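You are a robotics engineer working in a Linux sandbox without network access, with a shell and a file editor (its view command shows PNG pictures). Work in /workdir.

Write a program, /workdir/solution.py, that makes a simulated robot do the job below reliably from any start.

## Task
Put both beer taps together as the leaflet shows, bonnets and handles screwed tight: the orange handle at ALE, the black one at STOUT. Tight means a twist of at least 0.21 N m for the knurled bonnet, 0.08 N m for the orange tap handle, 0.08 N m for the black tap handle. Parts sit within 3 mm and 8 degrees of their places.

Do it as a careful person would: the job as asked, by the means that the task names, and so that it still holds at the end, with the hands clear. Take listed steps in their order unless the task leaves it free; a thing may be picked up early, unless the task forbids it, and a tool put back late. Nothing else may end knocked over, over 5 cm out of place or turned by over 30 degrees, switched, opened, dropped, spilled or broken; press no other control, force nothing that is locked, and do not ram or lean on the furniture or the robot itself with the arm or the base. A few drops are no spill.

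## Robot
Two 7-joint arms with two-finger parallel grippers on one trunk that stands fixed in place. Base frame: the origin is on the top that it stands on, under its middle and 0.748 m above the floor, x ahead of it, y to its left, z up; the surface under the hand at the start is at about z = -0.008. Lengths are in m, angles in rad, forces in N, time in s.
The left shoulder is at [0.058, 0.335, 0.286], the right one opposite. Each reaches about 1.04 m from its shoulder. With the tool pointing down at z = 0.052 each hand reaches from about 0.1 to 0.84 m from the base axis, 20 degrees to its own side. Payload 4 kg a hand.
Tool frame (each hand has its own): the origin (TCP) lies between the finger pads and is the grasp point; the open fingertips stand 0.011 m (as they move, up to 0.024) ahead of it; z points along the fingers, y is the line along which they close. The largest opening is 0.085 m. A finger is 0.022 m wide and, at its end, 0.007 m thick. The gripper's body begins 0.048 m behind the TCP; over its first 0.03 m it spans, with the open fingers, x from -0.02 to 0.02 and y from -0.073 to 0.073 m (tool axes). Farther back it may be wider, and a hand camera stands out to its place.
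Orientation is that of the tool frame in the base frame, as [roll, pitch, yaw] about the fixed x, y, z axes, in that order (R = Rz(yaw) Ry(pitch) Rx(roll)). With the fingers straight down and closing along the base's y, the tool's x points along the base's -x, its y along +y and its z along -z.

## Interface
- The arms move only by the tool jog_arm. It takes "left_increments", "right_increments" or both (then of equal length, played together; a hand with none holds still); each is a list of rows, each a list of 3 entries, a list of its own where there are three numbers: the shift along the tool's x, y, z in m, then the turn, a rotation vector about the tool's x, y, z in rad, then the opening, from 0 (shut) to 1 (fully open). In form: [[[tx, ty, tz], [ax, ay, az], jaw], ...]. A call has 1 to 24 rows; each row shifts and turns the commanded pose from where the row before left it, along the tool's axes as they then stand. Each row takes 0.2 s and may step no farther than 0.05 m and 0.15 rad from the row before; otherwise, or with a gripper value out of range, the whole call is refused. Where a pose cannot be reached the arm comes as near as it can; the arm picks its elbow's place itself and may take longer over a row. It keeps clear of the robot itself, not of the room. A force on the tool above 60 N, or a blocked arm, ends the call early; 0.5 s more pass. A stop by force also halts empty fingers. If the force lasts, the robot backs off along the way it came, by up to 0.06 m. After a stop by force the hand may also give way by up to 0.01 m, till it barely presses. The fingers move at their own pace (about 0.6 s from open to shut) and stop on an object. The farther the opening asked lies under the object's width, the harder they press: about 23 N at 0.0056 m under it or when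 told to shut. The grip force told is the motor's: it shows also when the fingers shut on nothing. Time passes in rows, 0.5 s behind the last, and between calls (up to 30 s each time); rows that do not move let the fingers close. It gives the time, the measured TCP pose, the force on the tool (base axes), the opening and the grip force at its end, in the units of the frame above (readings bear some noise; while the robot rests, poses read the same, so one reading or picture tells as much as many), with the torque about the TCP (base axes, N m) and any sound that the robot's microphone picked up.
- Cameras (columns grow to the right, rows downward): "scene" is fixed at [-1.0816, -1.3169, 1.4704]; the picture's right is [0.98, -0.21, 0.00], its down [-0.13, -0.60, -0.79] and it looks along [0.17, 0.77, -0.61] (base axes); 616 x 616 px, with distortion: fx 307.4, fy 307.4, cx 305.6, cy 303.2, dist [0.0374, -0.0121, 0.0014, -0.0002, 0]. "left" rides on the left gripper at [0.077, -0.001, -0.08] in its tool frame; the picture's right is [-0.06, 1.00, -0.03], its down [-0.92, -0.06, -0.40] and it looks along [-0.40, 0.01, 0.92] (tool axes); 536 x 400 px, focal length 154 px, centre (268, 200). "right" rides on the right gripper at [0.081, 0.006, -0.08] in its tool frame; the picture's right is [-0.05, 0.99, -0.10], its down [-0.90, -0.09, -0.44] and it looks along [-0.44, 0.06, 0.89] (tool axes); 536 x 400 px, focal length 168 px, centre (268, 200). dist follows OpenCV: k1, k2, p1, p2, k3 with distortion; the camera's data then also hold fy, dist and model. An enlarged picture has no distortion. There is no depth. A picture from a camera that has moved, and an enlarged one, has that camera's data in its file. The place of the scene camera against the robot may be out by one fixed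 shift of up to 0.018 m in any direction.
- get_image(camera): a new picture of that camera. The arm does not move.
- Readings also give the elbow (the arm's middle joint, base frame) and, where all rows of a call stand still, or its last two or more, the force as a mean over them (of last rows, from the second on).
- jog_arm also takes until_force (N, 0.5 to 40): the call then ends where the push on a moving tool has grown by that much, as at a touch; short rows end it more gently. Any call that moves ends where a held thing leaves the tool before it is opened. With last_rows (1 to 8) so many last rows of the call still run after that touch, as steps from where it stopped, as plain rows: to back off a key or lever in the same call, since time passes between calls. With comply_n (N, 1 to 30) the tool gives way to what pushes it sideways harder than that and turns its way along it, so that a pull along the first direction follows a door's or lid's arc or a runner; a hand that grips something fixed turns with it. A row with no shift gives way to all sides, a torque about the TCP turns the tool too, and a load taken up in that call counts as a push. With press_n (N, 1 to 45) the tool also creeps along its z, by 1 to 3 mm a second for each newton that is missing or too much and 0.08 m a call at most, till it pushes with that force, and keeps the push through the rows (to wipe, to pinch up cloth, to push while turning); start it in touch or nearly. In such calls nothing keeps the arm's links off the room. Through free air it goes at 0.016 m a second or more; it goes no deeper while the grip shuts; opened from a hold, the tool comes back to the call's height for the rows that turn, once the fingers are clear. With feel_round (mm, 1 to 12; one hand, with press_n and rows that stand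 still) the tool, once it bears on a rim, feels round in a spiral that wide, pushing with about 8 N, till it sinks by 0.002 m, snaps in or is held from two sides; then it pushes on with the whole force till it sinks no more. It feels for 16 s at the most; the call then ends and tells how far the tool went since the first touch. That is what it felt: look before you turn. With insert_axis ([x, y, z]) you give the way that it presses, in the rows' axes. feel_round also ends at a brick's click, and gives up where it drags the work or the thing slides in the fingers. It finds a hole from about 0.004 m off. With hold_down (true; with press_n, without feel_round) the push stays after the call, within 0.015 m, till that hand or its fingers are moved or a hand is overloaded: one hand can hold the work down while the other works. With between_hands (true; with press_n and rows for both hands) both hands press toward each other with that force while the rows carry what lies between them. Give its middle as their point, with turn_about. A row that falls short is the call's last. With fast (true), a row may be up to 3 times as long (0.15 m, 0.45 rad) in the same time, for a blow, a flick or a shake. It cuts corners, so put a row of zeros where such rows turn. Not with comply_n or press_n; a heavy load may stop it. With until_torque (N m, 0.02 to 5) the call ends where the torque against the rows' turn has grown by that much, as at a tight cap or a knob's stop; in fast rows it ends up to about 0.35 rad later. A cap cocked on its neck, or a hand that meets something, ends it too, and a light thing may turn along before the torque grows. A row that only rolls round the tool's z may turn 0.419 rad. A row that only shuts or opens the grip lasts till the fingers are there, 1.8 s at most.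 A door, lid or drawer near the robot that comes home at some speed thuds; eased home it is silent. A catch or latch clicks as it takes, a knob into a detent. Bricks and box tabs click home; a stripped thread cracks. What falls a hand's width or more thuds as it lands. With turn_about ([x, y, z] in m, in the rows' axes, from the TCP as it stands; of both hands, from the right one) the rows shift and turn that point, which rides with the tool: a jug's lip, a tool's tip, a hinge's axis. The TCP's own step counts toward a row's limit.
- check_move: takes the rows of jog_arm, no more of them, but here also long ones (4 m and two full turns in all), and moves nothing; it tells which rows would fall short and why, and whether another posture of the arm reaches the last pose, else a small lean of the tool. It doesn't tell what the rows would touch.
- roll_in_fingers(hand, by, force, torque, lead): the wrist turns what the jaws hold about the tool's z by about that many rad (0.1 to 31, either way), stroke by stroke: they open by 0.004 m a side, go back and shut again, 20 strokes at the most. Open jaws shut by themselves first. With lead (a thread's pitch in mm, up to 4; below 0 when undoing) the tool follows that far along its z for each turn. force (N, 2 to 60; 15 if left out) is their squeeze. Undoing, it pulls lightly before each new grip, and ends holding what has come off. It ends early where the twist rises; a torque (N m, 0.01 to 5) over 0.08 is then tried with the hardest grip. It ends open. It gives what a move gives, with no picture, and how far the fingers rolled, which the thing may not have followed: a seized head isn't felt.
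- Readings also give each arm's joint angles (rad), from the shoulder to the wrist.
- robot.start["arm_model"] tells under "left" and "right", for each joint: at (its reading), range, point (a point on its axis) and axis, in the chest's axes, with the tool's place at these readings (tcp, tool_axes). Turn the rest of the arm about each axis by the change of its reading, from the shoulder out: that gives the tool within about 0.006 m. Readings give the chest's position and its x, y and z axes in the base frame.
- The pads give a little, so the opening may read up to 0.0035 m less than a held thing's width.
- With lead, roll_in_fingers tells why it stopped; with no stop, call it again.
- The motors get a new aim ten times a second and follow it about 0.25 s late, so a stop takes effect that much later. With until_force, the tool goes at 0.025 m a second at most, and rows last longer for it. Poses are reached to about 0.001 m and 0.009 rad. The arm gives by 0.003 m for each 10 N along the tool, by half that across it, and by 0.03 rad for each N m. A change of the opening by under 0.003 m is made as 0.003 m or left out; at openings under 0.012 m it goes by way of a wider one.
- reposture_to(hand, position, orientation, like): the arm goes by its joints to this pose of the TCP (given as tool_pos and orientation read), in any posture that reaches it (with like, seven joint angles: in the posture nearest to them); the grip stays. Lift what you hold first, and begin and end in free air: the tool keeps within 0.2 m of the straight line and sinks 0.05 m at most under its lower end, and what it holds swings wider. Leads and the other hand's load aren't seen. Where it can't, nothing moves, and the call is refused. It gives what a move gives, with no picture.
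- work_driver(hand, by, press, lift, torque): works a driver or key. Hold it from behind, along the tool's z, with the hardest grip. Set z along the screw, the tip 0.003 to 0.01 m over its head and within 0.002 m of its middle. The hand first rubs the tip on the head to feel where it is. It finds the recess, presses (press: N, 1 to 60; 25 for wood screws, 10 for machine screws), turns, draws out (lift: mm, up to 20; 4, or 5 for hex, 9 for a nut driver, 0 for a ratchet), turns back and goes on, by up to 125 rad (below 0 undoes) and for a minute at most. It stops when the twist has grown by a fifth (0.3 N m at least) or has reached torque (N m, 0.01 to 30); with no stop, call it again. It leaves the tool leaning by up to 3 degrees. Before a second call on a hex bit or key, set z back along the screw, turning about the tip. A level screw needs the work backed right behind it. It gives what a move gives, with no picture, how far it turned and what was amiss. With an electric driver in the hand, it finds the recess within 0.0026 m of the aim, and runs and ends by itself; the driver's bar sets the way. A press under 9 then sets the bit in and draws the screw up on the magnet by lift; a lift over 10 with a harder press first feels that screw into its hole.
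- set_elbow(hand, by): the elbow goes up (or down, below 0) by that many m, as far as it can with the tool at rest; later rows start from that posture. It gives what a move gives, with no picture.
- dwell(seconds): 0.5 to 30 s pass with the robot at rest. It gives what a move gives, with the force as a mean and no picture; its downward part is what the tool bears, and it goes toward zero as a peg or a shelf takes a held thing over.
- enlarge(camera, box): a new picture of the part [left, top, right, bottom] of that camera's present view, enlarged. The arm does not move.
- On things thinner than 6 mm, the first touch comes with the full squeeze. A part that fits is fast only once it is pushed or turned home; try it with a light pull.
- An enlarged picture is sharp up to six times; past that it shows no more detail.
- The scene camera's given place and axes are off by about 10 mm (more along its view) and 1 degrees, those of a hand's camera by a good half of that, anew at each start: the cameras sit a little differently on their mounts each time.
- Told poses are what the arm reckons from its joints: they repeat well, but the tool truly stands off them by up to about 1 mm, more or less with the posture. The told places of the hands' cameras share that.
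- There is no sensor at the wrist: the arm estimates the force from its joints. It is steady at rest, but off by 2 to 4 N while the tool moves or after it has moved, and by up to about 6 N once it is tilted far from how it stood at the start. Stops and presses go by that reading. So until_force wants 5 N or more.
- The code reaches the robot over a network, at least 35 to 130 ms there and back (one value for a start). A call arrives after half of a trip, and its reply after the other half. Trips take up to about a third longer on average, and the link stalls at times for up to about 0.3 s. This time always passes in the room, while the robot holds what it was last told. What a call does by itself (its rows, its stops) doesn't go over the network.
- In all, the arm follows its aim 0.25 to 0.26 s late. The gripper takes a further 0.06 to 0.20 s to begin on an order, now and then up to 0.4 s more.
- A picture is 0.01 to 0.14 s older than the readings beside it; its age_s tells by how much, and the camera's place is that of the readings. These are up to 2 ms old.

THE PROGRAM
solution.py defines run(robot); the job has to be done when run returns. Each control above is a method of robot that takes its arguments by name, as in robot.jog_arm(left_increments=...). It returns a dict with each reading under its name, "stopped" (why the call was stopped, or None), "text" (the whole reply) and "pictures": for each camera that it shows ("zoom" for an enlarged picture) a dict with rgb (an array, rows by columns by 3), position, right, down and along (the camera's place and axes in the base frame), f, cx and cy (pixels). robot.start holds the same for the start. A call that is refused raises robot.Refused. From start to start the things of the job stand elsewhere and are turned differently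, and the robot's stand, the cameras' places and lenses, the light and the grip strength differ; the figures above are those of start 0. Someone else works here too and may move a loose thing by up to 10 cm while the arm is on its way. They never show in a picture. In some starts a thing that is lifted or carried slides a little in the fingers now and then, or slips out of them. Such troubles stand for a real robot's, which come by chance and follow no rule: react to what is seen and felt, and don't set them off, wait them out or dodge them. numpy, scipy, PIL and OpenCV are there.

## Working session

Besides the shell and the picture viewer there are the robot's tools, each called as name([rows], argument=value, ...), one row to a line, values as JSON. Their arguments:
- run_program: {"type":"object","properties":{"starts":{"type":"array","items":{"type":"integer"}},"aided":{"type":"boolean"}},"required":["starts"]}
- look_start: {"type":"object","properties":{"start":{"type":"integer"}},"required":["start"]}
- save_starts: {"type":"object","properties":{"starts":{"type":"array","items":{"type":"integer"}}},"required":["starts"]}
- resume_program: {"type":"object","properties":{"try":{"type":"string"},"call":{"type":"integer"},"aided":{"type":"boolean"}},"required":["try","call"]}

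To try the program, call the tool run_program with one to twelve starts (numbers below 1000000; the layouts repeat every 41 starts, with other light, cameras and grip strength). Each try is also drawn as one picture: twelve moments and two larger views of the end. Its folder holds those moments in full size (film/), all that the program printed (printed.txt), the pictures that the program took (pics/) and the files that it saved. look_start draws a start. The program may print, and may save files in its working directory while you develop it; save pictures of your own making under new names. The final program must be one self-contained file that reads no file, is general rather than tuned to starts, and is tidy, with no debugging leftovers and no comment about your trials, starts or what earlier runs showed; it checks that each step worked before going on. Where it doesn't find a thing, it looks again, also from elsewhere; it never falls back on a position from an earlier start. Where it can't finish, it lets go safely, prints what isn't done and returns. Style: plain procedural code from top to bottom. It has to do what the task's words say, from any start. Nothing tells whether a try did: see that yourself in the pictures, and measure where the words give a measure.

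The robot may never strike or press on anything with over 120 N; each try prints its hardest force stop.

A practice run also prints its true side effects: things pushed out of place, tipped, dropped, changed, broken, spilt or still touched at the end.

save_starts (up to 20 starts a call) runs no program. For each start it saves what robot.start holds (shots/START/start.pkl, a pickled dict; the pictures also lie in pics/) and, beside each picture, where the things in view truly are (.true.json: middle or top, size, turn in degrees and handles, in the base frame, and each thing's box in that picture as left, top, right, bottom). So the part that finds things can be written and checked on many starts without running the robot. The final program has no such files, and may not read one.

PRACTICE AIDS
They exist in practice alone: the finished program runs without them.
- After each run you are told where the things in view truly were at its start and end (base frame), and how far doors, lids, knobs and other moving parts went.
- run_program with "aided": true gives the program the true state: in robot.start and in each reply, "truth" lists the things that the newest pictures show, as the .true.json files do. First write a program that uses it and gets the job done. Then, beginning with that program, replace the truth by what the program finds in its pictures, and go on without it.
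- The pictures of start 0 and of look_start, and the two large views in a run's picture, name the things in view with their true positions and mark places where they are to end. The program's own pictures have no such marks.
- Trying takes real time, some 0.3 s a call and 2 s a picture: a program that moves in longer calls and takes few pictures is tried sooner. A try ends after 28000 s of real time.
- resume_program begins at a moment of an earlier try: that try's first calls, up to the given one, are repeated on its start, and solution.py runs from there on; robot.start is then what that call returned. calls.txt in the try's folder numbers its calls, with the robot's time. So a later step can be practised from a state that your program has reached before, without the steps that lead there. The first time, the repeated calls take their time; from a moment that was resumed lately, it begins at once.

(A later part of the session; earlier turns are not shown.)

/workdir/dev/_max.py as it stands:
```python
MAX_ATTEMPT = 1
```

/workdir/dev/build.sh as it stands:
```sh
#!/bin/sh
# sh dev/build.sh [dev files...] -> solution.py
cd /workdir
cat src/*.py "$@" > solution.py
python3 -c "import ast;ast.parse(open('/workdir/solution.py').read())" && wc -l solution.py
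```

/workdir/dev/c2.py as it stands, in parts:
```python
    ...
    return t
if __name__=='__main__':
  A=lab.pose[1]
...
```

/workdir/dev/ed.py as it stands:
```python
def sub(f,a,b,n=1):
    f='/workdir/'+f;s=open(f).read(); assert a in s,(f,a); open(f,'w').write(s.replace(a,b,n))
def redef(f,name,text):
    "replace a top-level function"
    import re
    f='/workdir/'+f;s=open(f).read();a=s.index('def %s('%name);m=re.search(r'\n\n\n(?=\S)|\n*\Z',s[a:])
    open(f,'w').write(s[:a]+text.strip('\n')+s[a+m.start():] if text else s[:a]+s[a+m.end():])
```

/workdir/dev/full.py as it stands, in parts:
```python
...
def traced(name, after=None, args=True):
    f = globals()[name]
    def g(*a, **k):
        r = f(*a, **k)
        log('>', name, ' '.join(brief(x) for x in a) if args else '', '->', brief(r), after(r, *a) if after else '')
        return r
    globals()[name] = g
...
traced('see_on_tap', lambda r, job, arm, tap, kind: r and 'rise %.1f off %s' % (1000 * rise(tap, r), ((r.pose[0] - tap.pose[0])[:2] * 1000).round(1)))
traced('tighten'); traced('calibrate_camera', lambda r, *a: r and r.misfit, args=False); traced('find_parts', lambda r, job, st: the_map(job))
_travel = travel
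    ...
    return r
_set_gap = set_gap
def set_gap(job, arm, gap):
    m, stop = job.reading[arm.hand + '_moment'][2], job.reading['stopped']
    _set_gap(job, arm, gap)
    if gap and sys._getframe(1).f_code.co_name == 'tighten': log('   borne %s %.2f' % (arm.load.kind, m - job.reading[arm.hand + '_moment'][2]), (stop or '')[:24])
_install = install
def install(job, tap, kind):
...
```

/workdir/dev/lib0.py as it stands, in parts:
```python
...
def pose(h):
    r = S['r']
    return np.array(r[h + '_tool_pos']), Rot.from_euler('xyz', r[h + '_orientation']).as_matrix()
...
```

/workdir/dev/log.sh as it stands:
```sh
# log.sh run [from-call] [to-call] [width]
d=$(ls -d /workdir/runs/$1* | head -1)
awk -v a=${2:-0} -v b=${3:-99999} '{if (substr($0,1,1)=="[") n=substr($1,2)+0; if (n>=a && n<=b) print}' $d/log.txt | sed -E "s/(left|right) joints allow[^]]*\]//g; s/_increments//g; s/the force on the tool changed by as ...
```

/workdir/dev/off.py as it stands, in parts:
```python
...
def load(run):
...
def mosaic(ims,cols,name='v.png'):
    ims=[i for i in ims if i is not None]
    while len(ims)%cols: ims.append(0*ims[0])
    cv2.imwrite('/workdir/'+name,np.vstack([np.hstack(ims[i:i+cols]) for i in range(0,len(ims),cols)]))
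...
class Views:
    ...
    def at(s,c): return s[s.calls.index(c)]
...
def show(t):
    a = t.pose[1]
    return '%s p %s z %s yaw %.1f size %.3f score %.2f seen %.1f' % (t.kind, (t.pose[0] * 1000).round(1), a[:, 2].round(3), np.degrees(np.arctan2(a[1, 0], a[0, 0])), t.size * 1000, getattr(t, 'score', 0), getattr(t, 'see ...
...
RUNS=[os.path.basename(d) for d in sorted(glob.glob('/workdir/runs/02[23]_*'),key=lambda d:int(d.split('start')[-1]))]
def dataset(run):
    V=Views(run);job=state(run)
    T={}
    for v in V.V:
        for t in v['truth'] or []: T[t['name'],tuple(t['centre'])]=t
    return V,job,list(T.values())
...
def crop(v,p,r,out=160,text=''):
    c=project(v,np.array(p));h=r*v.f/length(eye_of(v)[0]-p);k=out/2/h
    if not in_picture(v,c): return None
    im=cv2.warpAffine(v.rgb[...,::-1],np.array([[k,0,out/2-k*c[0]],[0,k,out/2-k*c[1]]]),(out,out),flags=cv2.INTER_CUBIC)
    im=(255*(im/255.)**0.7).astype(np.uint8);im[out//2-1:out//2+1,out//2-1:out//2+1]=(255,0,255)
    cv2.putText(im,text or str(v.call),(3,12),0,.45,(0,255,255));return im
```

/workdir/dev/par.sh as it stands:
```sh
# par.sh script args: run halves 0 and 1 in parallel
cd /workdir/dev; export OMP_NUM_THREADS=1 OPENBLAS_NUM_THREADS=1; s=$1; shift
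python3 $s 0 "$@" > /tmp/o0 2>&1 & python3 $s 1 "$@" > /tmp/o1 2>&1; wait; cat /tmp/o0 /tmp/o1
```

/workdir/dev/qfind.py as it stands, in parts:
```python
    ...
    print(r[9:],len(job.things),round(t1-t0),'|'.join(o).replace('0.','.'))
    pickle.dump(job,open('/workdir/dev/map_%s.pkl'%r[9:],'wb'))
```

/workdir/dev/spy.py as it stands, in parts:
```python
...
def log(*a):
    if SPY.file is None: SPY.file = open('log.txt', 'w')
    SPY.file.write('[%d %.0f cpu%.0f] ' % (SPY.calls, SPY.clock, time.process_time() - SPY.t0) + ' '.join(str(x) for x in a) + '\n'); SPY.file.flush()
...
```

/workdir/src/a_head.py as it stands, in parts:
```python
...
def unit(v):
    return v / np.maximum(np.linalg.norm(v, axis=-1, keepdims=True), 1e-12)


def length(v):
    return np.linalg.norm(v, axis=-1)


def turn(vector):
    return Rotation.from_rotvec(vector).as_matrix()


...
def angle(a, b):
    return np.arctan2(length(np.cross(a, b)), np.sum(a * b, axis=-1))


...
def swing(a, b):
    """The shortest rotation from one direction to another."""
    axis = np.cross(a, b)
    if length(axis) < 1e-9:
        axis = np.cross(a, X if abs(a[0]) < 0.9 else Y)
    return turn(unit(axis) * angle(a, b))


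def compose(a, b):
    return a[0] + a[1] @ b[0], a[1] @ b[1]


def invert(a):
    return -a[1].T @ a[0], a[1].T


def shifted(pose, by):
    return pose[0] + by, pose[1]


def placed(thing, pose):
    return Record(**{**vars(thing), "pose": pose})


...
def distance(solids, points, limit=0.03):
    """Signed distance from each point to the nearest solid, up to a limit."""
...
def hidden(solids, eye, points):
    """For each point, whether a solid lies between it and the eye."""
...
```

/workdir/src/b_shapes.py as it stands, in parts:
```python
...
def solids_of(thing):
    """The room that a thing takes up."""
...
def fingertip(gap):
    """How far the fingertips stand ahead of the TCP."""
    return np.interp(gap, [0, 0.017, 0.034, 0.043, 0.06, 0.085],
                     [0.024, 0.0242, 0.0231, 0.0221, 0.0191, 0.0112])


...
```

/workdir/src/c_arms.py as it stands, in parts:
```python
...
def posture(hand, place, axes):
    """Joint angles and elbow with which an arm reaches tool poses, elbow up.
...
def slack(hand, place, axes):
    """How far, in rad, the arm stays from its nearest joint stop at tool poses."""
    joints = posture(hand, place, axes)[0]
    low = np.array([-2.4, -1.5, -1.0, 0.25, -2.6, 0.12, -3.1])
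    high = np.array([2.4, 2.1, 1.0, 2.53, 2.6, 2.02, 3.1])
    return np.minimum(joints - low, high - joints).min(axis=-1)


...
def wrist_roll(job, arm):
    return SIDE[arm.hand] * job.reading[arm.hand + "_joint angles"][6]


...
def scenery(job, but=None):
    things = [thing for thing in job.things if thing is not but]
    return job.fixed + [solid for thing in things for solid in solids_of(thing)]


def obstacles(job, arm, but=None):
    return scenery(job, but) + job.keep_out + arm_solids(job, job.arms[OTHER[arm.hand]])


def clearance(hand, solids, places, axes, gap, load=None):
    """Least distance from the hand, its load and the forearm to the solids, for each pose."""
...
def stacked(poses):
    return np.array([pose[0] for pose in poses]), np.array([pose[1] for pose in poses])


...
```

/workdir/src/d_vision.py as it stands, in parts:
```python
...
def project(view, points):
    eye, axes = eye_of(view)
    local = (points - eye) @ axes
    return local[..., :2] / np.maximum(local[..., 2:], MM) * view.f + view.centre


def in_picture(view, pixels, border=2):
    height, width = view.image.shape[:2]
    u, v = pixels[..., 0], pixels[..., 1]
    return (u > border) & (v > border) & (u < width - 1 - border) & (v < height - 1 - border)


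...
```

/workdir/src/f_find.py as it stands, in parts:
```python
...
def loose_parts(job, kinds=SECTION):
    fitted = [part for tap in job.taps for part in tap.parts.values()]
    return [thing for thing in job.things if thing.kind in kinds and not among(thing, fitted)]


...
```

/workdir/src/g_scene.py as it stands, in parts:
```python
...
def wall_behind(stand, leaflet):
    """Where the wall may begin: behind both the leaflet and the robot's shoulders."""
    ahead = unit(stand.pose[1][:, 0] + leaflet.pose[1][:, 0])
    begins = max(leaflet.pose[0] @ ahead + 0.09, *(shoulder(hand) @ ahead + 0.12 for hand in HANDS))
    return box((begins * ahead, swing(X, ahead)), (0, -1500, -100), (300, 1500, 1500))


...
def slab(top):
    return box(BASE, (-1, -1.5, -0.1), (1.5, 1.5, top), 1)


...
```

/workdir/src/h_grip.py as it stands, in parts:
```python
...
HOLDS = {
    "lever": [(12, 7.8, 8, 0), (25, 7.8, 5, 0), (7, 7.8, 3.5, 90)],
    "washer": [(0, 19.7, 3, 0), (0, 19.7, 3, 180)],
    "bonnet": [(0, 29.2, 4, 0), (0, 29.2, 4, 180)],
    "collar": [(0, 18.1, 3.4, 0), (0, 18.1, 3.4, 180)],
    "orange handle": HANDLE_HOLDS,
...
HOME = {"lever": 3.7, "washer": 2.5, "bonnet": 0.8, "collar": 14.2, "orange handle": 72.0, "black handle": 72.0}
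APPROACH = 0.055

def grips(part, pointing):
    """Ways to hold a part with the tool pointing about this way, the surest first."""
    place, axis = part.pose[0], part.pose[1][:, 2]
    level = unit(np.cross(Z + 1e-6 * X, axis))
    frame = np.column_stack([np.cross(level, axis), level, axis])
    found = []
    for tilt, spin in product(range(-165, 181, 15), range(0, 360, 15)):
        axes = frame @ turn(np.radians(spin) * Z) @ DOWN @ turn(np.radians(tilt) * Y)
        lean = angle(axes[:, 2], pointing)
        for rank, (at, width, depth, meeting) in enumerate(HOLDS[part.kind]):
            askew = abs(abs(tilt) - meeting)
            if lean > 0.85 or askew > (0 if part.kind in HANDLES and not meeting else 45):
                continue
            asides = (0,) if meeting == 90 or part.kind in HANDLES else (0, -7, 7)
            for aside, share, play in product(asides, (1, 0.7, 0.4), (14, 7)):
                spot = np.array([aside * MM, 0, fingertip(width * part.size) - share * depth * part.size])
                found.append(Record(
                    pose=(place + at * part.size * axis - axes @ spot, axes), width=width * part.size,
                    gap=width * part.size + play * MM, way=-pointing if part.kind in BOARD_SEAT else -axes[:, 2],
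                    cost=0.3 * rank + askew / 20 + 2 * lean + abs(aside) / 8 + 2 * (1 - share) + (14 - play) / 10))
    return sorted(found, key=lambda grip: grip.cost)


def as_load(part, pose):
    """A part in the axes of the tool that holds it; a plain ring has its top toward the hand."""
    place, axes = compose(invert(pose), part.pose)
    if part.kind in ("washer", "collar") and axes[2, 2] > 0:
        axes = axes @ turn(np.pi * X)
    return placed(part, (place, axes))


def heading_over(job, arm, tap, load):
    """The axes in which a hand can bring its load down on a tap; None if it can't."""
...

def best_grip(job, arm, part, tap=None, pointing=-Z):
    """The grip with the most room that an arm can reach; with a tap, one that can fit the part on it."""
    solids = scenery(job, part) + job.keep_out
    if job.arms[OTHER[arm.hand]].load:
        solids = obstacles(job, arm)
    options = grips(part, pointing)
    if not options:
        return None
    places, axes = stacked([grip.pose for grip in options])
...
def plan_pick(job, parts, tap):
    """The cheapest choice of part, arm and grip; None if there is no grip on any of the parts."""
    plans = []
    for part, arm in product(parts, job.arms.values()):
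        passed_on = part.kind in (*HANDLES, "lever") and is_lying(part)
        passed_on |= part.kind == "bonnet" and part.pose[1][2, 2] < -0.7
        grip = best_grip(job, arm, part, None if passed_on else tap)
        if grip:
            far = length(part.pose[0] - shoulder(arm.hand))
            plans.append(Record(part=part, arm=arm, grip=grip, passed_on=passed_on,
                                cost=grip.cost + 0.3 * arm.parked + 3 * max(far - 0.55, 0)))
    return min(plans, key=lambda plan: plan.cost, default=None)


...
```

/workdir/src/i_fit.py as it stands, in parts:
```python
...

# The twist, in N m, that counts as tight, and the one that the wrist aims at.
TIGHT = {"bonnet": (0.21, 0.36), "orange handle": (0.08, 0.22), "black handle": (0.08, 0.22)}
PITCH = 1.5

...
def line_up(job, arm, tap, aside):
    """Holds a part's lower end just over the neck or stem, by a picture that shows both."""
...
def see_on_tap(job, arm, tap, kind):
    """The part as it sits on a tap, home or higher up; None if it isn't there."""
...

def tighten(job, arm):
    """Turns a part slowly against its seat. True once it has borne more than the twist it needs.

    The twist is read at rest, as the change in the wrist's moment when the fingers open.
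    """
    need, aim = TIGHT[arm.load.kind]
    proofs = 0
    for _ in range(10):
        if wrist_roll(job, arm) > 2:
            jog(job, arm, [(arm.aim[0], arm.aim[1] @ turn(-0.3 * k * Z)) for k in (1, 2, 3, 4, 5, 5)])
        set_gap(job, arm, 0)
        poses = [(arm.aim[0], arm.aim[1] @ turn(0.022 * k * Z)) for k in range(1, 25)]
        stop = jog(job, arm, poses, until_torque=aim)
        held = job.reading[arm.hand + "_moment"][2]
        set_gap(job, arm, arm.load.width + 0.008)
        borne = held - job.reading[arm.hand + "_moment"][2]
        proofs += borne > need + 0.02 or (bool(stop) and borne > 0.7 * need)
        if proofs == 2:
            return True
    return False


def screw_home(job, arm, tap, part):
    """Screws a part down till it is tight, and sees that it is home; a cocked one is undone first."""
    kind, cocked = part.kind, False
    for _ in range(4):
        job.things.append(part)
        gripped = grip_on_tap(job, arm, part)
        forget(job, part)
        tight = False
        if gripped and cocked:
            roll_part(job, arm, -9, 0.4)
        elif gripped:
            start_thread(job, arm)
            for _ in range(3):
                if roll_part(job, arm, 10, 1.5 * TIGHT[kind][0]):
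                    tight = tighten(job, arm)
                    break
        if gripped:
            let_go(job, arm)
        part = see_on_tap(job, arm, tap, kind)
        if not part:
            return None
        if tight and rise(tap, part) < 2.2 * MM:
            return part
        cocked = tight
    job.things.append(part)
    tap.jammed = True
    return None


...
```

```bash
cd /workdir && cat > solution.py <<'E'
import numpy as np
def run(robot):
    h='right'
    def j(by,jaw,n=1):
        r=robot.jog_arm(**{h+'_increments':[[[0,0,0],[0,0,by],jaw]]*n})
        return r
    def yaw():
        r=robot.get_image(camera=h)
        return [t.get('yaw') for t in r.get('truth',[]) if 'bonnet' in t['name'] and t['centre'][2]>0.05][0]
    def series(by,n):
        o=[]
        for k in range(n):
            j(0,0);r=j(by,0);q=j(0,0.42);o.append('%.0f:%.2f/%.1f'%(yaw(),r[h+'_moment'][2]-q[h+'_moment'][2],r[h+'_finger_gap']*1000))
        print(by,' '.join(o),r['clock'])
    print(yaw())
    j(0.04,0.42,6)
    series(-0.1,12)
    series(0.1,22)
    series(-0.1,5)
E
```

```text
(no output)
```

resume_program(try="024_start0", call=297, aided=true)

```text
start 0: the program ran to its end; ended at 666 s after 158 calls; force stops 0; side effects: the hand isn't clear of tap bonnet; picture: runs/026_start0/film.png
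truly, at the start (base frame, m): tap lever middle [0.409, 0.261, 0.029], turned 68.0 degrees; bearing washer middle [0.357, 0.292, 0.02], turned -117.0 degrees; brass collar middle [0.294, 0.327, -0.003], turned 1.0 degrees; tap lever middle [0.374, -0.293, 0.029], turned 78.0 degrees; bearing washer middle [0.317, -0.271, 0.02], turned -116.0 degrees; brass collar middle [0.344, -0.057, -0.003], turned -145.0 degrees; knurled bonnet middle [0.185, 0.22, 0.0], turned -23.0 degrees; orange tap handle middle [0.503, -0.368, 0.004], turned -4.0 degrees; black tap handle middle [0.444, 0.143, 0.004], turned -170.0 degrees; tap leaflet middle [0.571, -0.06, 0.126], turned -97.0 degrees; drying board middle [0.364, 0.23, 0.007], turned -112.0 degrees; drying board middle [0.335, -0.331, 0.007], turned -102.0 degrees
truly, at the end (base frame, m): tap lever middle [0.254, -0.115, 0.085], turned 85.0 degrees; brass collar middle [0.294, 0.327, -0.003], turned 1.0 degrees; tap lever middle [0.263, 0.001, 0.085], turned 83.0 degrees; bearing washer middle [0.254, -0.115, 0.084], turned -100.0 degrees; brass collar middle [0.344, -0.057, -0.003], turned -145.0 degrees; knurled bonnet middle [0.263, 0.001, 0.082], turned -169.0 degrees; orange tap handle middle [0.503, -0.368, 0.004], turned -4.0 degrees; knurled bonnet middle [0.151, -0.272, 0.0], turned -36.0 degrees; black tap handle middle [0.444, 0.143, 0.004], turned -170.0 degrees; drying board middle [0.364, 0.23, 0.007], turned -112.0 degrees; tap leaflet middle [0.571, -0.06, 0.126], turned -97.0 degrees; drying board middle [0.335, -0.331, 0.007], turned -102.0 degrees
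-171.0
-0.1 -170:-0.14/30.0 -170:-0.08/29.7 -170:-0.01/29.1 -169:-0.23/29.1 -168:-0.18/29.7 -168:-0.15/30.0 -168:-0.10/29.7 -167:-0.06/29.7 -167:-0.06/28.8 -163:-0.17/28.8 -158:0.06/28.8 -152:-0.03/28.8 574.9
0.1 -157:0.04/28.8 -162:0.20/28.8 -166:0.27/29.1 -167:0.24/29.7 -167:0.20/29.7 -167:0.08/30.0 -167:0.08/29.7 -167:0.14/28.8 -168:0.32/29.1 -168:0.24/29.7 -168:0.20/30.0 -168:0.15/29.7 -168:0.01/29.1 -169:0.28/29.1 -169:0.24/29.7 -170:0.22/30.0 -170:0.13/29.7 -170:0.10/29.7 -170:0.15/28.8 -170:0.28/29.1 -171:0.19/29.7 -171:0.17/30.0 648.4
-0.1 -170:-0.12/29.7 -170:-0.03/29.1 -170:-0.20/28.8 -169:-0.16/29.1 -169:-0.15/29.7 664.9
```

```bash
cd /workdir
python3 - <<'E'
import sys; sys.path.insert(0,'/workdir/dev')
from ed import *
sub('src/i_fit.py','''# The twist, in N m, that counts as tight, and the one that the wrist aims at.
TIGHT = {"bonnet": (0.21, 0.36), "orange handle": (0.08, 0.22), "black handle": (0.08, 0.22)}
''','''# The twist, in N m, that counts as tight, and the threads' pitch in mm.
TIGHT = {"bonnet": 0.21, "orange handle": 0.08, "black handle": 0.08}
''')
sub('src/i_fit.py','1.5 * TIGHT[kind][0]','TIGHT[kind] + 0.05')
redef('src/i_fit.py','tighten','''
def tighten(job, arm):
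    """Turns a part against its seat in short pulls. True once it has twice borne the twist it needs.

    The twist is read at rest, as the drop in the wrist's moment when the fingers open.
    """
    def roll(*angles):
        jog(job, arm, [(arm.aim[0], arm.aim[1] @ turn(by * Z)) for by in angles])
        return job.reading[arm.hand + "_moment"][2]

    need, borne = TIGHT[arm.load.kind], [0]
    roll(*np.arange(0, min(0.5 - wrist_roll(job, arm), 0) - 0.1, -0.3))
    for pulls in range(22):
        arm.gap = 0
        held = roll(0, 0.095)
        arm.gap = arm.load.width + 0.007
        borne.append(held - roll(0))
        if sorted(borne)[-2] > need + (0.04 if pulls < 12 else 0):
            return True
        if pulls > 6 and max(borne) < 0.6 * need:
            break
    return False
''')
sub('dev/full.py','''_set_gap = set_gap
def set_gap(job, arm, gap):
    m, stop = job.reading[arm.hand + '_moment'][2], job.reading['stopped']
    _set_gap(job, arm, gap)
    if gap and sys._getframe(1).f_code.co_name == 'tighten': log('   borne %s %.2f' % (arm.load.kind, m - job.reading[arm.hand + '_moment'][2]), (stop or '')[:24])
''','''_jog = jog
BORNE = []
def jog(job, arm, poses, **k):
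    m, f = job.reading[arm.hand + '_moment'][2], job.reading[arm.hand + '_gripper_force']
    r = _jog(job, arm, poses, **k)
    if sys._getframe(1).f_code.co_name == 'roll' and arm.gap and f > 5: BORNE.append(round(m - job.reading[arm.hand + '_moment'][2], 2)); SPY.grip = f
    if r and 'as was asked' not in r: log('> STOP', sys._getframe(1).f_code.co_name, sys._getframe(2).f_code.co_name, r)
    return r
def _borne(*a):
    o = '%s grip %.0f' % (BORNE, getattr(SPY, 'grip', 0)); BORNE.clear(); return o
''')
sub('dev/full.py',"traced('tighten');","traced('tighten', lambda *a: _borne()); traced('roll_part', lambda r, job, *a: job.reading.get('fingers rolled'));")
E
cat > dev/q.py <<'E'
from off import *
ims=[]
for r,kind,xy in (('83','bonnet',(0.224,-0.194)),('112','collar',(0.259,0.007)),('104','collar',None),('101','collar',None)):
    job=pickle.load(open('map_%s.pkl'%r,'rb'))
    run=[x for x in RUNS if x.endswith('start'+r)][0];V=Views(run)
    for p in job.things:
        if p.kind==kind:
            l=compose(invert(job.stand.pose),p.pose)[0]/job.size
            print(r,show(p),l.round(1))
            if abs(l[1])<135 and l[0]<170:
                c=[crop(V[i],p.pose[0],0.07,250) for i in range(len(V)) if in_picture(Record(image=np.zeros((400,536))),project(Record(tool=V.V[i]['tool'],lens=V.V[i]['lens'],f=V.V[i]['f'],centre=V.V[i]['centre']),p.pose[0]),60) and V.V[i]['f']<700]
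                ims+=c[-4:]
mosaic(ims,4)
E
cd dev && python3 q.py
```

```text
83 bonnet p [ 224.1 -194.8   10.8] z [-0.006  0.009  1.   ] yaw 0.0 size 1.055 score 0.75 seen 3.8 [ 72.3 -94.1   8.3]
83 bonnet p [ 79.6 168.5  24.2] z [-0.004  0.011  1.   ] yaw -0.0 size 1.055 score 0.62 seen 3.8 [-28.1 262.6  21. ]
112 collar p [ 171.  -280.1   18. ] z [ 0.004 -0.001  1.   ] yaw 0.0 size 1.020 score 0.78 seen 3.3 [ -47.1 -257.1   15.9]
112 collar p [259.4   7.3   4.1] z [-0.002  0.004  1.   ] yaw 0.0 size 1.020 score 0.73 seen 4.7 [35.8 25.8  2.3]
104 collar p [ 208.1 -241.9   -1.9] z [ 0.006 -0.016  1.   ] yaw -0.0 size 1.035 score 0.79 seen 5.0 [ -28.9 -245.4    0. ]
104 collar p [273.8 -17.9   1.1] z [-0.014  0.007  1.   ] yaw -0.0 size 1.035 score 0.70 seen 5.8 [ 28.3 -27.2   3. ]
101 collar p [ 372.2 -186.    -5.3] z [0.006 0.001 1.   ] yaw 0.0 size 0.924 score 0.78 seen 5.0 [ 133.2 -124.    -1. ]
101 collar p [ 273.2 -431.    -4.5] z [-0.006 -0.006  1.   ] yaw -0.1 size 0.924 score 0.73 seen 5.0 [  -1.5 -376.3   -0.1]
```

View /workdir/v.png

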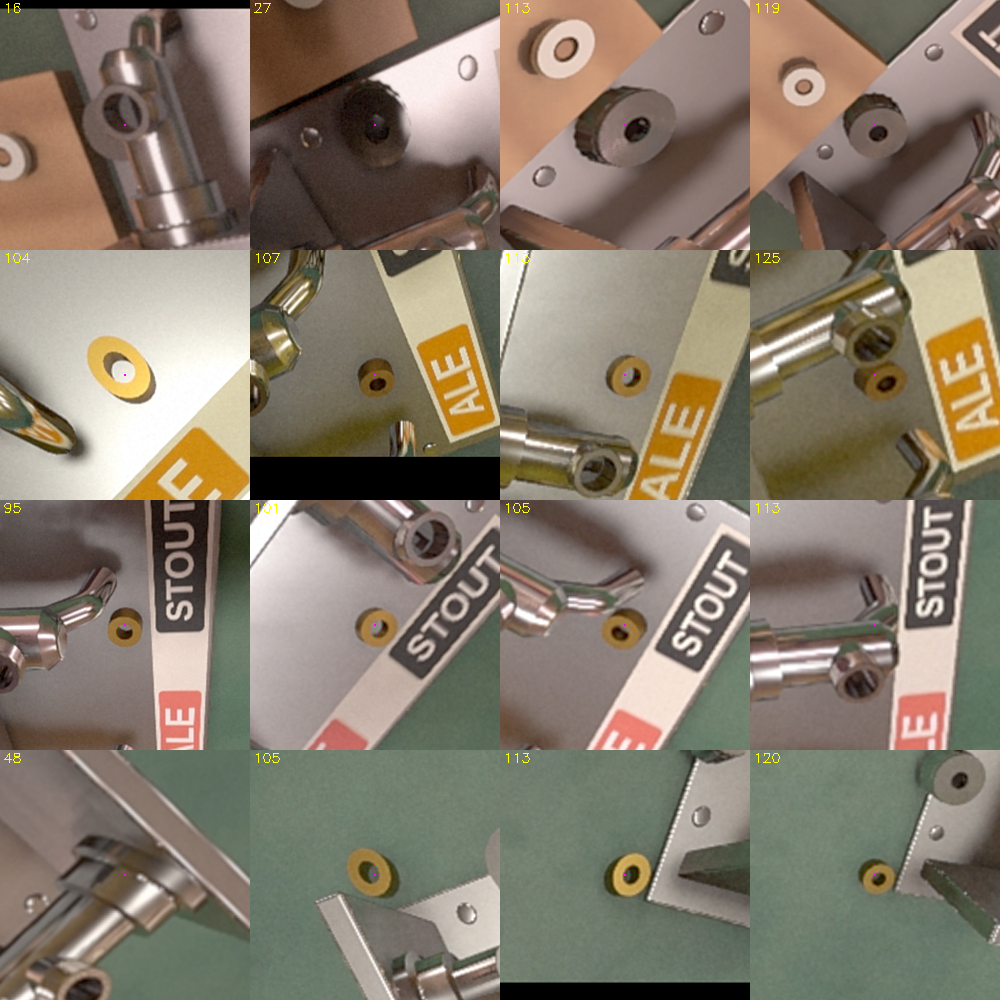

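```bash
cd /workdir && cat > dev/q.py <<'E'
from off import *
def prep(r):
    job=pickle.load(open('map_%s.pkl'%r,'rb'))
    job.failed_grips=[];label=job.stand
    job.keep_out=[slab(job.table),wall_behind(label,job.leaflet)]+solids_of(placed(job.leaflet, compose(job.leaflet.pose, (0.012 * (Z - X), BASE[1]))))
    job.taps=[Record(name='',handle=h,parts={},kind='neck',size=job.size,pose=compose(label.pose,(n*job.size,BASE[1]))) for h,n in zip(HANDLES,NECKS)]
    return job
def upto(job,kind):
    for step in STEPS[:STEPS.index(kind)]:
        for tap,p in zip(job.taps,loose_parts(job,[step])):
            p.pose=shifted(tap.pose,HOME[step]*job.size*Z);tap.parts[step]=p
if __name__=='__main__':
  for r,kind,xy in (('83','bonnet',(0.224,-0.194)),('112','collar',(0.259,0.007))):
    job=prep(r);upto(job,kind)
    run=[x for x in RUNS if x.endswith('start'+r)][0]
    print([(t['name'],t['centre']) for t in dataset(run)[2] if kind in t['name']],job.table,show(job.stand))
    part=min(loose_parts(job,[kind]),key=lambda p:length(p.pose[0][:2]-xy));part.pose=part.pose[0],np.eye(3)
    solids=scenery(job,part)+job.keep_out
    G=grips(part,-Z);places,axes=stacked([g.pose for g in G])
    for h in HANDS:
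        sp=slack(h,places,axes);out=[]
        for k in np.flatnonzero(sp>0.0):
            g=G[k];out.append((clearance(h,solids,places[k:k+1],axes[k:k+1],g.gap)[0],k))
        out.sort(reverse=True);print(h,len(G),len(out))
        for c,k in out[:8]:
            g=G[k];who=np.argmin([clearance(h,[s],places[k:k+1],axes[k:k+1],g.gap)[0] for s in solids])
            print('  %.1f slack %.2f cost %.1f'%(c*1000,sp[k],g.cost),axes[k][:,2].round(2),axes[k][:,0].round(2),who,solids[who][0].round(3),[heading_over(job,job.arms[h],t,as_load(part,g.pose)) is not None for t in job.taps])
E
cd dev && cp q.py qprep.py && time python3 q.py
```

```text
[('knurled bonnet', [0.079, 0.17, 0.024]), ('knurled bonnet', [0.224, -0.194, 0.01])] -0.003236105316462989 stand p [ 137.9 -104.     2. ] z [0. 0. 1.] yaw 6.0 size 1.055 score 0.00 seen 0.0
left 3024 2604
  3.6 slack 0.36 cost 4.7 [ 0.13  0.48 -0.87] [-0.22 -0.84 -0.5 ] 24 [ 0.272 -0.3    0.006] [True, True]
  3.5 slack 0.36 cost 5.3 [ 0.13  0.48 -0.87] [-0.22 -0.84 -0.5 ] 5 [ 0.06  -0.33   0.173] [True, True]
  3.2 slack 0.37 cost 4.1 [ 0.13  0.48 -0.87] [-0.22 -0.84 -0.5 ] 24 [ 0.272 -0.3    0.006] [True, True]
  2.6 slack 0.37 cost 3.4 [ 0.13  0.48 -0.87] [-0.22 -0.84 -0.5 ] 24 [ 0.272 -0.3    0.006] [True, True]
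  2.5 slack 0.36 cost 4.0 [ 0.13  0.48 -0.87] [-0.22 -0.84 -0.5 ] 24 [ 0.272 -0.3    0.006] [True, True]
  2.4 slack 0.19 cost 4.4 [ 0.    0.5  -0.87] [0.   0.87 0.5 ] 8 [ 0.201 -0.097 -0.001] [True, True]
  2.4 slack 0.23 cost 4.4 [ 0.    0.5  -0.87] [-0.   -0.87 -0.5 ] 8 [ 0.201 -0.097 -0.001] [True, True]
  2.2 slack 0.19 cost 3.7 [ 0.    0.5  -0.87] [0.   0.87 0.5 ] 24 [ 0.272 -0.3    0.006] [True, True]
right 3024 1348
  -0.7 slack 0.01 cost 5.1 [-0.18  0.68 -0.71] [-0.18  0.68  0.71] 8 [ 0.201 -0.097 -0.001] [True, True]
  -0.9 slack 0.01 cost 3.8 [-0.18  0.68 -0.71] [-0.18  0.68  0.71] 8 [ 0.201 -0.097 -0.001] [True, True]
  -0.9 slack 0.01 cost 5.0 [-0.18  0.68 -0.71] [-0.18  0.68  0.71] 24 [ 0.272 -0.3    0.006] [True, True]
  -1.5 slack 0.01 cost 5.7 [-0.18  0.68 -0.71] [-0.18  0.68  0.71] 24 [ 0.272 -0.3    0.006] [True, True]
  -1.5 slack 0.01 cost 4.5 [-0.18  0.68 -0.71] [-0.18  0.68  0.71] 8 [ 0.201 -0.097 -0.001] [True, True]
  -1.6 slack 0.01 cost 4.4 [-0.18  0.68 -0.71] [-0.18  0.68  0.71] 24 [ 0.272 -0.3    0.006] [True, True]
  -4.6 slack 0.02 cost 5.4 [-0.18  0.68 -0.71] [-0.18  0.68  0.71] 24 [ 0.272 -0.3    0.006] [True, True]
  -4.7 slack 0.02 cost 4.7 [-0.18  0.68 -0.71] [-0.18  0.68  0.71] 24 [ 0.272 -0.3    0.006] [True, True]
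[('brass collar', [0.259, 0.007, 0.006]), ('brass collar', [0.171, -0.28, 0.019])] -0.0033714656304260015 stand p [222.5 -18.5   1.7] z [0. 0. 1.] yaw -0.7 size 1.020 score 0.00 seen 0.0
left 3024 2530
  0.8 slack 0.56 cost 3.3 [ 0.13  0.22 -0.97] [-0.48 -0.84 -0.26] 8 [ 0.284 -0.019 -0.001] [True, True]
  0.8 slack 0.56 cost 3.3 [ 0.13  0.22 -0.97] [0.48 0.84 0.26] 8 [ 0.284 -0.019 -0.001] [True, True]
  0.4 slack 0.56 cost 4.0 [ 0.13  0.22 -0.97] [-0.48 -0.84 -0.26] 8 [ 0.284 -0.019 -0.001] [True, True]
  0.4 slack 0.56 cost 4.0 [ 0.13  0.22 -0.97] [0.48 0.84 0.26] 8 [ 0.284 -0.019 -0.001] [True, True]
  -0.2 slack 0.56 cost 2.7 [ 0.13  0.22 -0.97] [0.48 0.84 0.26] 8 [ 0.284 -0.019 -0.001] [True, True]
  -0.2 slack 0.56 cost 2.7 [ 0.13  0.22 -0.97] [-0.48 -0.84 -0.26] 8 [ 0.284 -0.019 -0.001] [True, True]
  -0.6 slack 0.56 cost 3.4 [ 0.13  0.22 -0.97] [0.48 0.84 0.26] 8 [ 0.284 -0.019 -0.001] [True, True]
  -0.6 slack 0.56 cost 3.4 [ 0.13  0.22 -0.97] [-0.48 -0.84 -0.26] 8 [ 0.284 -0.019 -0.001] [True, True]
right 3024 2544
  -0.7 slack 0.31 cost 5.3 [ 0.5   0.   -0.87] [0.87 0.   0.5 ] 14 [0.269 0.04  0.046] [True, True]
  -0.7 slack 0.31 cost 5.3 [ 0.5  -0.   -0.87] [-0.87  0.   -0.5 ] 14 [0.269 0.04  0.046] [True, True]
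  -0.7 slack 0.14 cost 5.3 [ 0.48  0.13 -0.87] [0.84 0.22 0.5 ] 15 [0.258 0.04  0.027] [True, True]
  -0.7 slack 0.18 cost 5.3 [ 0.48  0.13 -0.87] [-0.84 -0.22 -0.5 ] 15 [0.258 0.04  0.027] [True, True]
  -0.9 slack 0.21 cost 1.9 [ 0.  0. -1.] [-0.71 -0.71  0.  ] 44 [0.292 0.04  0.089] [True, True]
  -0.9 slack 0.21 cost 1.2 [ 0.  0. -1.] [-0.71 -0.71  0.  ] 44 [0.292 0.04  0.089] [True, True]
  -1.2 slack 0.24 cost 6.6 [ 0.68 -0.18 -0.71] [ 0.68 -0.18  0.71] 8 [ 0.284 -0.019 -0.001] [True, True]
  -1.2 slack 0.12 cost 6.6 [ 0.68  0.18 -0.71] [0.68 0.18 0.71] 8 [ 0.284 -0.019 -0.001] [True, True]
real	0m37.693s
user	0m37.586s
sys	0m0.160s
```

```bash
cd /workdir && python3 - <<'E'
import sys; sys.path.insert(0,'/workdir/dev')
from ed import *
redef('src/h_grip.py','grips','''
def grips(part, pointing):
    """Ways to hold a part with the tool pointing about this way, each with a way to draw back."""
    place, axis = part.pose[0], part.pose[1][:, 2]
    level = unit(np.cross(Z + 1e-6 * X, axis))
    frame = np.column_stack([np.cross(level, axis), level, axis])
    found = []
    for tilt, spin in product(range(-165, 181, 15), range(0, 360, 15)):
        axes = frame @ turn(np.radians(spin) * Z) @ DOWN @ turn(np.radians(tilt) * Y)
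        lean = angle(axes[:, 2], pointing)
        ways = [-axes[:, 2], -pointing] if lean > 0.1 and part.kind not in BOARD_SEAT else [-pointing]
        for rank, (at, width, depth, meeting) in enumerate(HOLDS[part.kind]):
            askew = abs(abs(tilt) - meeting)
            if lean > 0.85 or askew > (0 if part.kind in HANDLES and not meeting else 45):
                continue
            ring = part.kind in ("washer", "bonnet", "collar")
            asides, shares = ((0, -7, 7), (1, 0.65, 0.3, 0)) if ring else ((0,), (1, 0.7, 0.4))
            for aside, share in product(asides, shares):
                spot = np.array([aside * MM, 0, fingertip(width * part.size) - share * depth * part.size])
                pose = place + at * part.size * axis - axes @ spot, axes
                cost = 0.3 * rank + askew / 20 + 2 * lean + abs(aside) / 8 + 2 * (1 - share)
                found += [Record(pose=pose, width=width * part.size, gap=width * part.size + play * MM,
                                 way=way, cost=cost + (14 - play) / 10) for way in ways for play in (14, 7)]
    return found
''')
redef('src/h_grip.py','best_grip','''
def free_grips(job, arm, part, pointing, solids):
    """The grips on a part that an arm can reach and that leave room for its hand, cheapest first."""
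    options = grips(part, pointing)
    if not options:
        return
    places, axes = stacked([grip.pose for grip in options])
    hovers = places + APPROACH * np.array([grip.way for grip in options])
    spare = np.minimum(slack(arm.hand, places, axes), slack(arm.hand, hovers, axes))
    costs = np.array([grip.cost for grip in options]) + 3 * np.maximum(0.25 - spare, 0)
    costs += 0.02 * np.abs(posture(arm.hand, places, axes)[0][:, 6])
    for hand, (place, turned) in job.failed_grips:
        alike = np.sum(axes * turned, axis=(1, 2)) > 2.7
        costs += (hand == arm.hand) * (length(places - place) < 0.04) * (0.7 + 1.5 * alike)
    order = [k for k in np.argsort(costs, kind="stable") if spare[k] > 0.06]
    for first in range(0, len(order), 120):
        some, room = order[first:first + 120], {}
        for gap in {options[k].gap for k in some}:
            same = [k for k in some if options[k].gap == gap]
            room.update(zip(same, clearance(arm.hand, solids, places[same], axes[same], gap)))
        yield from (Record(**{**vars(options[k]), "cost": costs[k]}) for k in some if room[k] > 0.7 * MM)


def best_grip(job, arm, part, tap=None, pointing=-Z):
    """The surest grip with a clear way to it; with a tap, one in which the part can go on that tap."""
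    solids = scenery(job, part) + job.keep_out
    if job.arms[OTHER[arm.hand]].load:
        solids = obstacles(job, arm)
    backs = np.array([0.004, 0.012, 0.024, 0.038, APPROACH])[:, None]
    best = None
    for grip in free_grips(job, arm, part, pointing, solids):
        if best and grip.cost >= best.cost:
            break
        place, axes = grip.pose
        steps = np.vstack([backs * grip.way, APPROACH * grip.way + backs[2::2] * Z])
        room = clearance(arm.hand, solids, place + steps, np.array([axes] * len(steps)), grip.gap).min()
        if (room < MM or distance(job.fixed, part.pose[0] + steps).min() < 5 * MM
                or clearance(arm.hand, solids, *stacked([grip.pose]), grip.width + 1.5 * MM) < 0.7 * MM):
            continue
        eye = place + APPROACH * grip.way + axes @ arm.lens.pose[0]
        grip.cost += 0.5 * max(4.5 - room / MM, 0) + 0.5 * hidden(solids, eye, part.pose[0][None])[0]
        if (not best or grip.cost < best.cost) and (
                not tap or heading_over(job, arm, tap, as_load(part, grip.pose)) is not None):
            best = grip
    return best
''')
sub('src/h_grip.py','cost=grip.cost + 0.3 * arm.parked + 3 * max(far - 0.55, 0)))','cost=grip.cost + 0.3 * arm.parked + 8 * max(far - 0.55, 0)))')
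E
cat > dev/qplan.py <<'E'
from qprep import *
for r in RUNS[int(sys.argv[1])::2]:
    job=prep(r[9:])
    o=[]
    for step,tap in product(STEPS,job.taps):
        kind=tap.handle if step=='handle' else step;t0=time.time()
        for p in loose_parts(job,[kind]):
            place, axes = p.pose;upright = np.sign(axes[2, 2]) * Z
            p.pose = place, swing(axes[:, 2], upright) @ axes if angle(axes[:, 2], upright) < 0.04 else axes
        plan=plan_pick(job,loose_parts(job,[kind]),tap)
        if not plan: o.append(kind+' NONE %.0fs'%(time.time()-t0));continue
        o.append('%s %s %.1f %.0f %.0fs'%(kind[:2],plan.arm.hand[0],plan.grip.cost,np.degrees(angle(plan.grip.pose[1][:,2],-Z)),time.time()-t0) if plan.grip.cost>0.9 else plan.arm.hand[0])
        for a in job.arms.values(): a.parked=(a is not plan.arm)!=plan.passed_on
        plan.part.pose=shifted(tap.pose,HOME[kind]*job.size*Z);tap.parts[kind]=plan.part
    print(r[9:],' | '.join(o))
E
sh dev/par.sh qplan.py
```

```text
82 r | l | l | r | r | bo l 1.3 15 0s | co l 1.3 0 1s | r | r | l
85 l | l | l | wa l 1.3 15 0s | r | l | r | r | or r 1.0 3 0s | l
90 l | le l 1.3 15 0s | l | wa l 1.8 15 0s | l | r | l | co r 1.4 0 1s | or r 0.9 17 0s | bl l 1.0 5 0s
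102 r | l | l | r | l | r | l | co l 1.6 20 1s | r | bl l 1.3 4 0s
111 r | l | l | wa l 1.3 15 0s | l | r | co r 3.3 15 1s | collar NONE 0s | or r 1.1 3 0s | l
114 r | r | r | l | r | l | r | r | or r 1.0 19 0s | bl r 1.2 4 0s
119 r | le r 2.8 30 0s | l | wa r 1.7 15 0s | r | l | l | co r 2.1 0 1s | or r 1.2 2 0s | l
83 r | r | l | wa r 1.3 15 0s | r | bo l 4.1 30 3s | l | co l 2.9 15 1s | or r 1.4 3 0s | bl r 1.0 2 0s
86 r | l | l | l | l | l | r | co r 1.5 0 1s | r | bl l 1.4 16 0s
101 l | l | l | r | r | bo l 1.3 15 1s | co r 1.8 0 2s | co r 2.7 15 1s | l | r
104 r | r | r | r | r | l | l | co r 3.7 15 4s | r | l
112 l | le l 1.4 15 0s | l | r | r | l | l | co l 5.3 15 8s | r | l
118 l | le r 1.8 15 0s | l | wa r 1.3 15 0s | r | l | r | r | or r 3.1 26 0s | bl r 1.1 14 0s
121 r | le l 1.3 15 0s | l | wa l 1.3 15 0s | l | l | r | r | l | r
```

```bash
cd /workdir && ls runs/024_start0 | head -30; head -c 600 runs/024_start0/printed.txt; cat > dev/sum.sh <<'E'
# sum.sh RUN : anomalies of all starts of a run
for d in /workdir/runs/$1*; do b=$(basename $d); echo "== $b $(tail -1 $d/log.txt)"
sh /workdir/dev/log.sh $b 0 99999 ${2:-170} | grep -E "INSTALL|False|NO TRAVEL|STOP|Error|REFUSED|tighten|see_on_tap.*None|plan_pick -> None|lay_down|set_aside|sound|heard|thud|crack|line_up.*[12]\.\]? .*->" | grep -v "pick -> False" | awk '/INSTALL/{h=$5" "$6; next} /tighten.*True/{sub(/.*True/,""); gsub(/0\./,"."); gsub(/, /," "); t=t $0; next} {if (h) print "  #" h; h=""; print} END{print t}'
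done
E
echo "MAX_ATTEMPT = 3" > dev/_max.py; sh dev/build.sh dev/spy.py dev/full.py dev/_max.py; sh dev/sum.sh 024
```

```text
calls.txt
film
film.png
log.txt
pics
printed.txt
solution.py
state158.pkl
state193.pkl
state225.pkl
state254.pkl
state314.pkl
state438.pkl
state465.pkl
state501.pkl
state575.pkl
state647.pkl
state95.pkl
views.pkl
ALE is put together.
STOUT is put together.
1837 solution.py
== 024_start0 [647 1490 cpu94] CHECKPOINT 647 end
  #INSTALL STOUT
[392 834] > tighten left -> False 
    
== 024_start2 [203 289 cpu48] CHECKPOINT 203 end
  #INSTALL STOUT
[194 281] > NO TRAVEL grasp right [0.2265 0.3234 0.1383] [0.2048 0.3293 0.1011] [-0. 0. -1.]
[194 281] > grasp -> False 
[203 289] > NO TRAVEL grasp right [0.1818 0.212 0.1364] [0.2048 0.3293 0.101 ] [-0. 0. -1.]
[203 289] > grasp -> False 
 if attempt > globals().get(MAX_ATTEMPT, 9): raise RuntimeError(too many attempts)
RuntimeError: too many attempts
```

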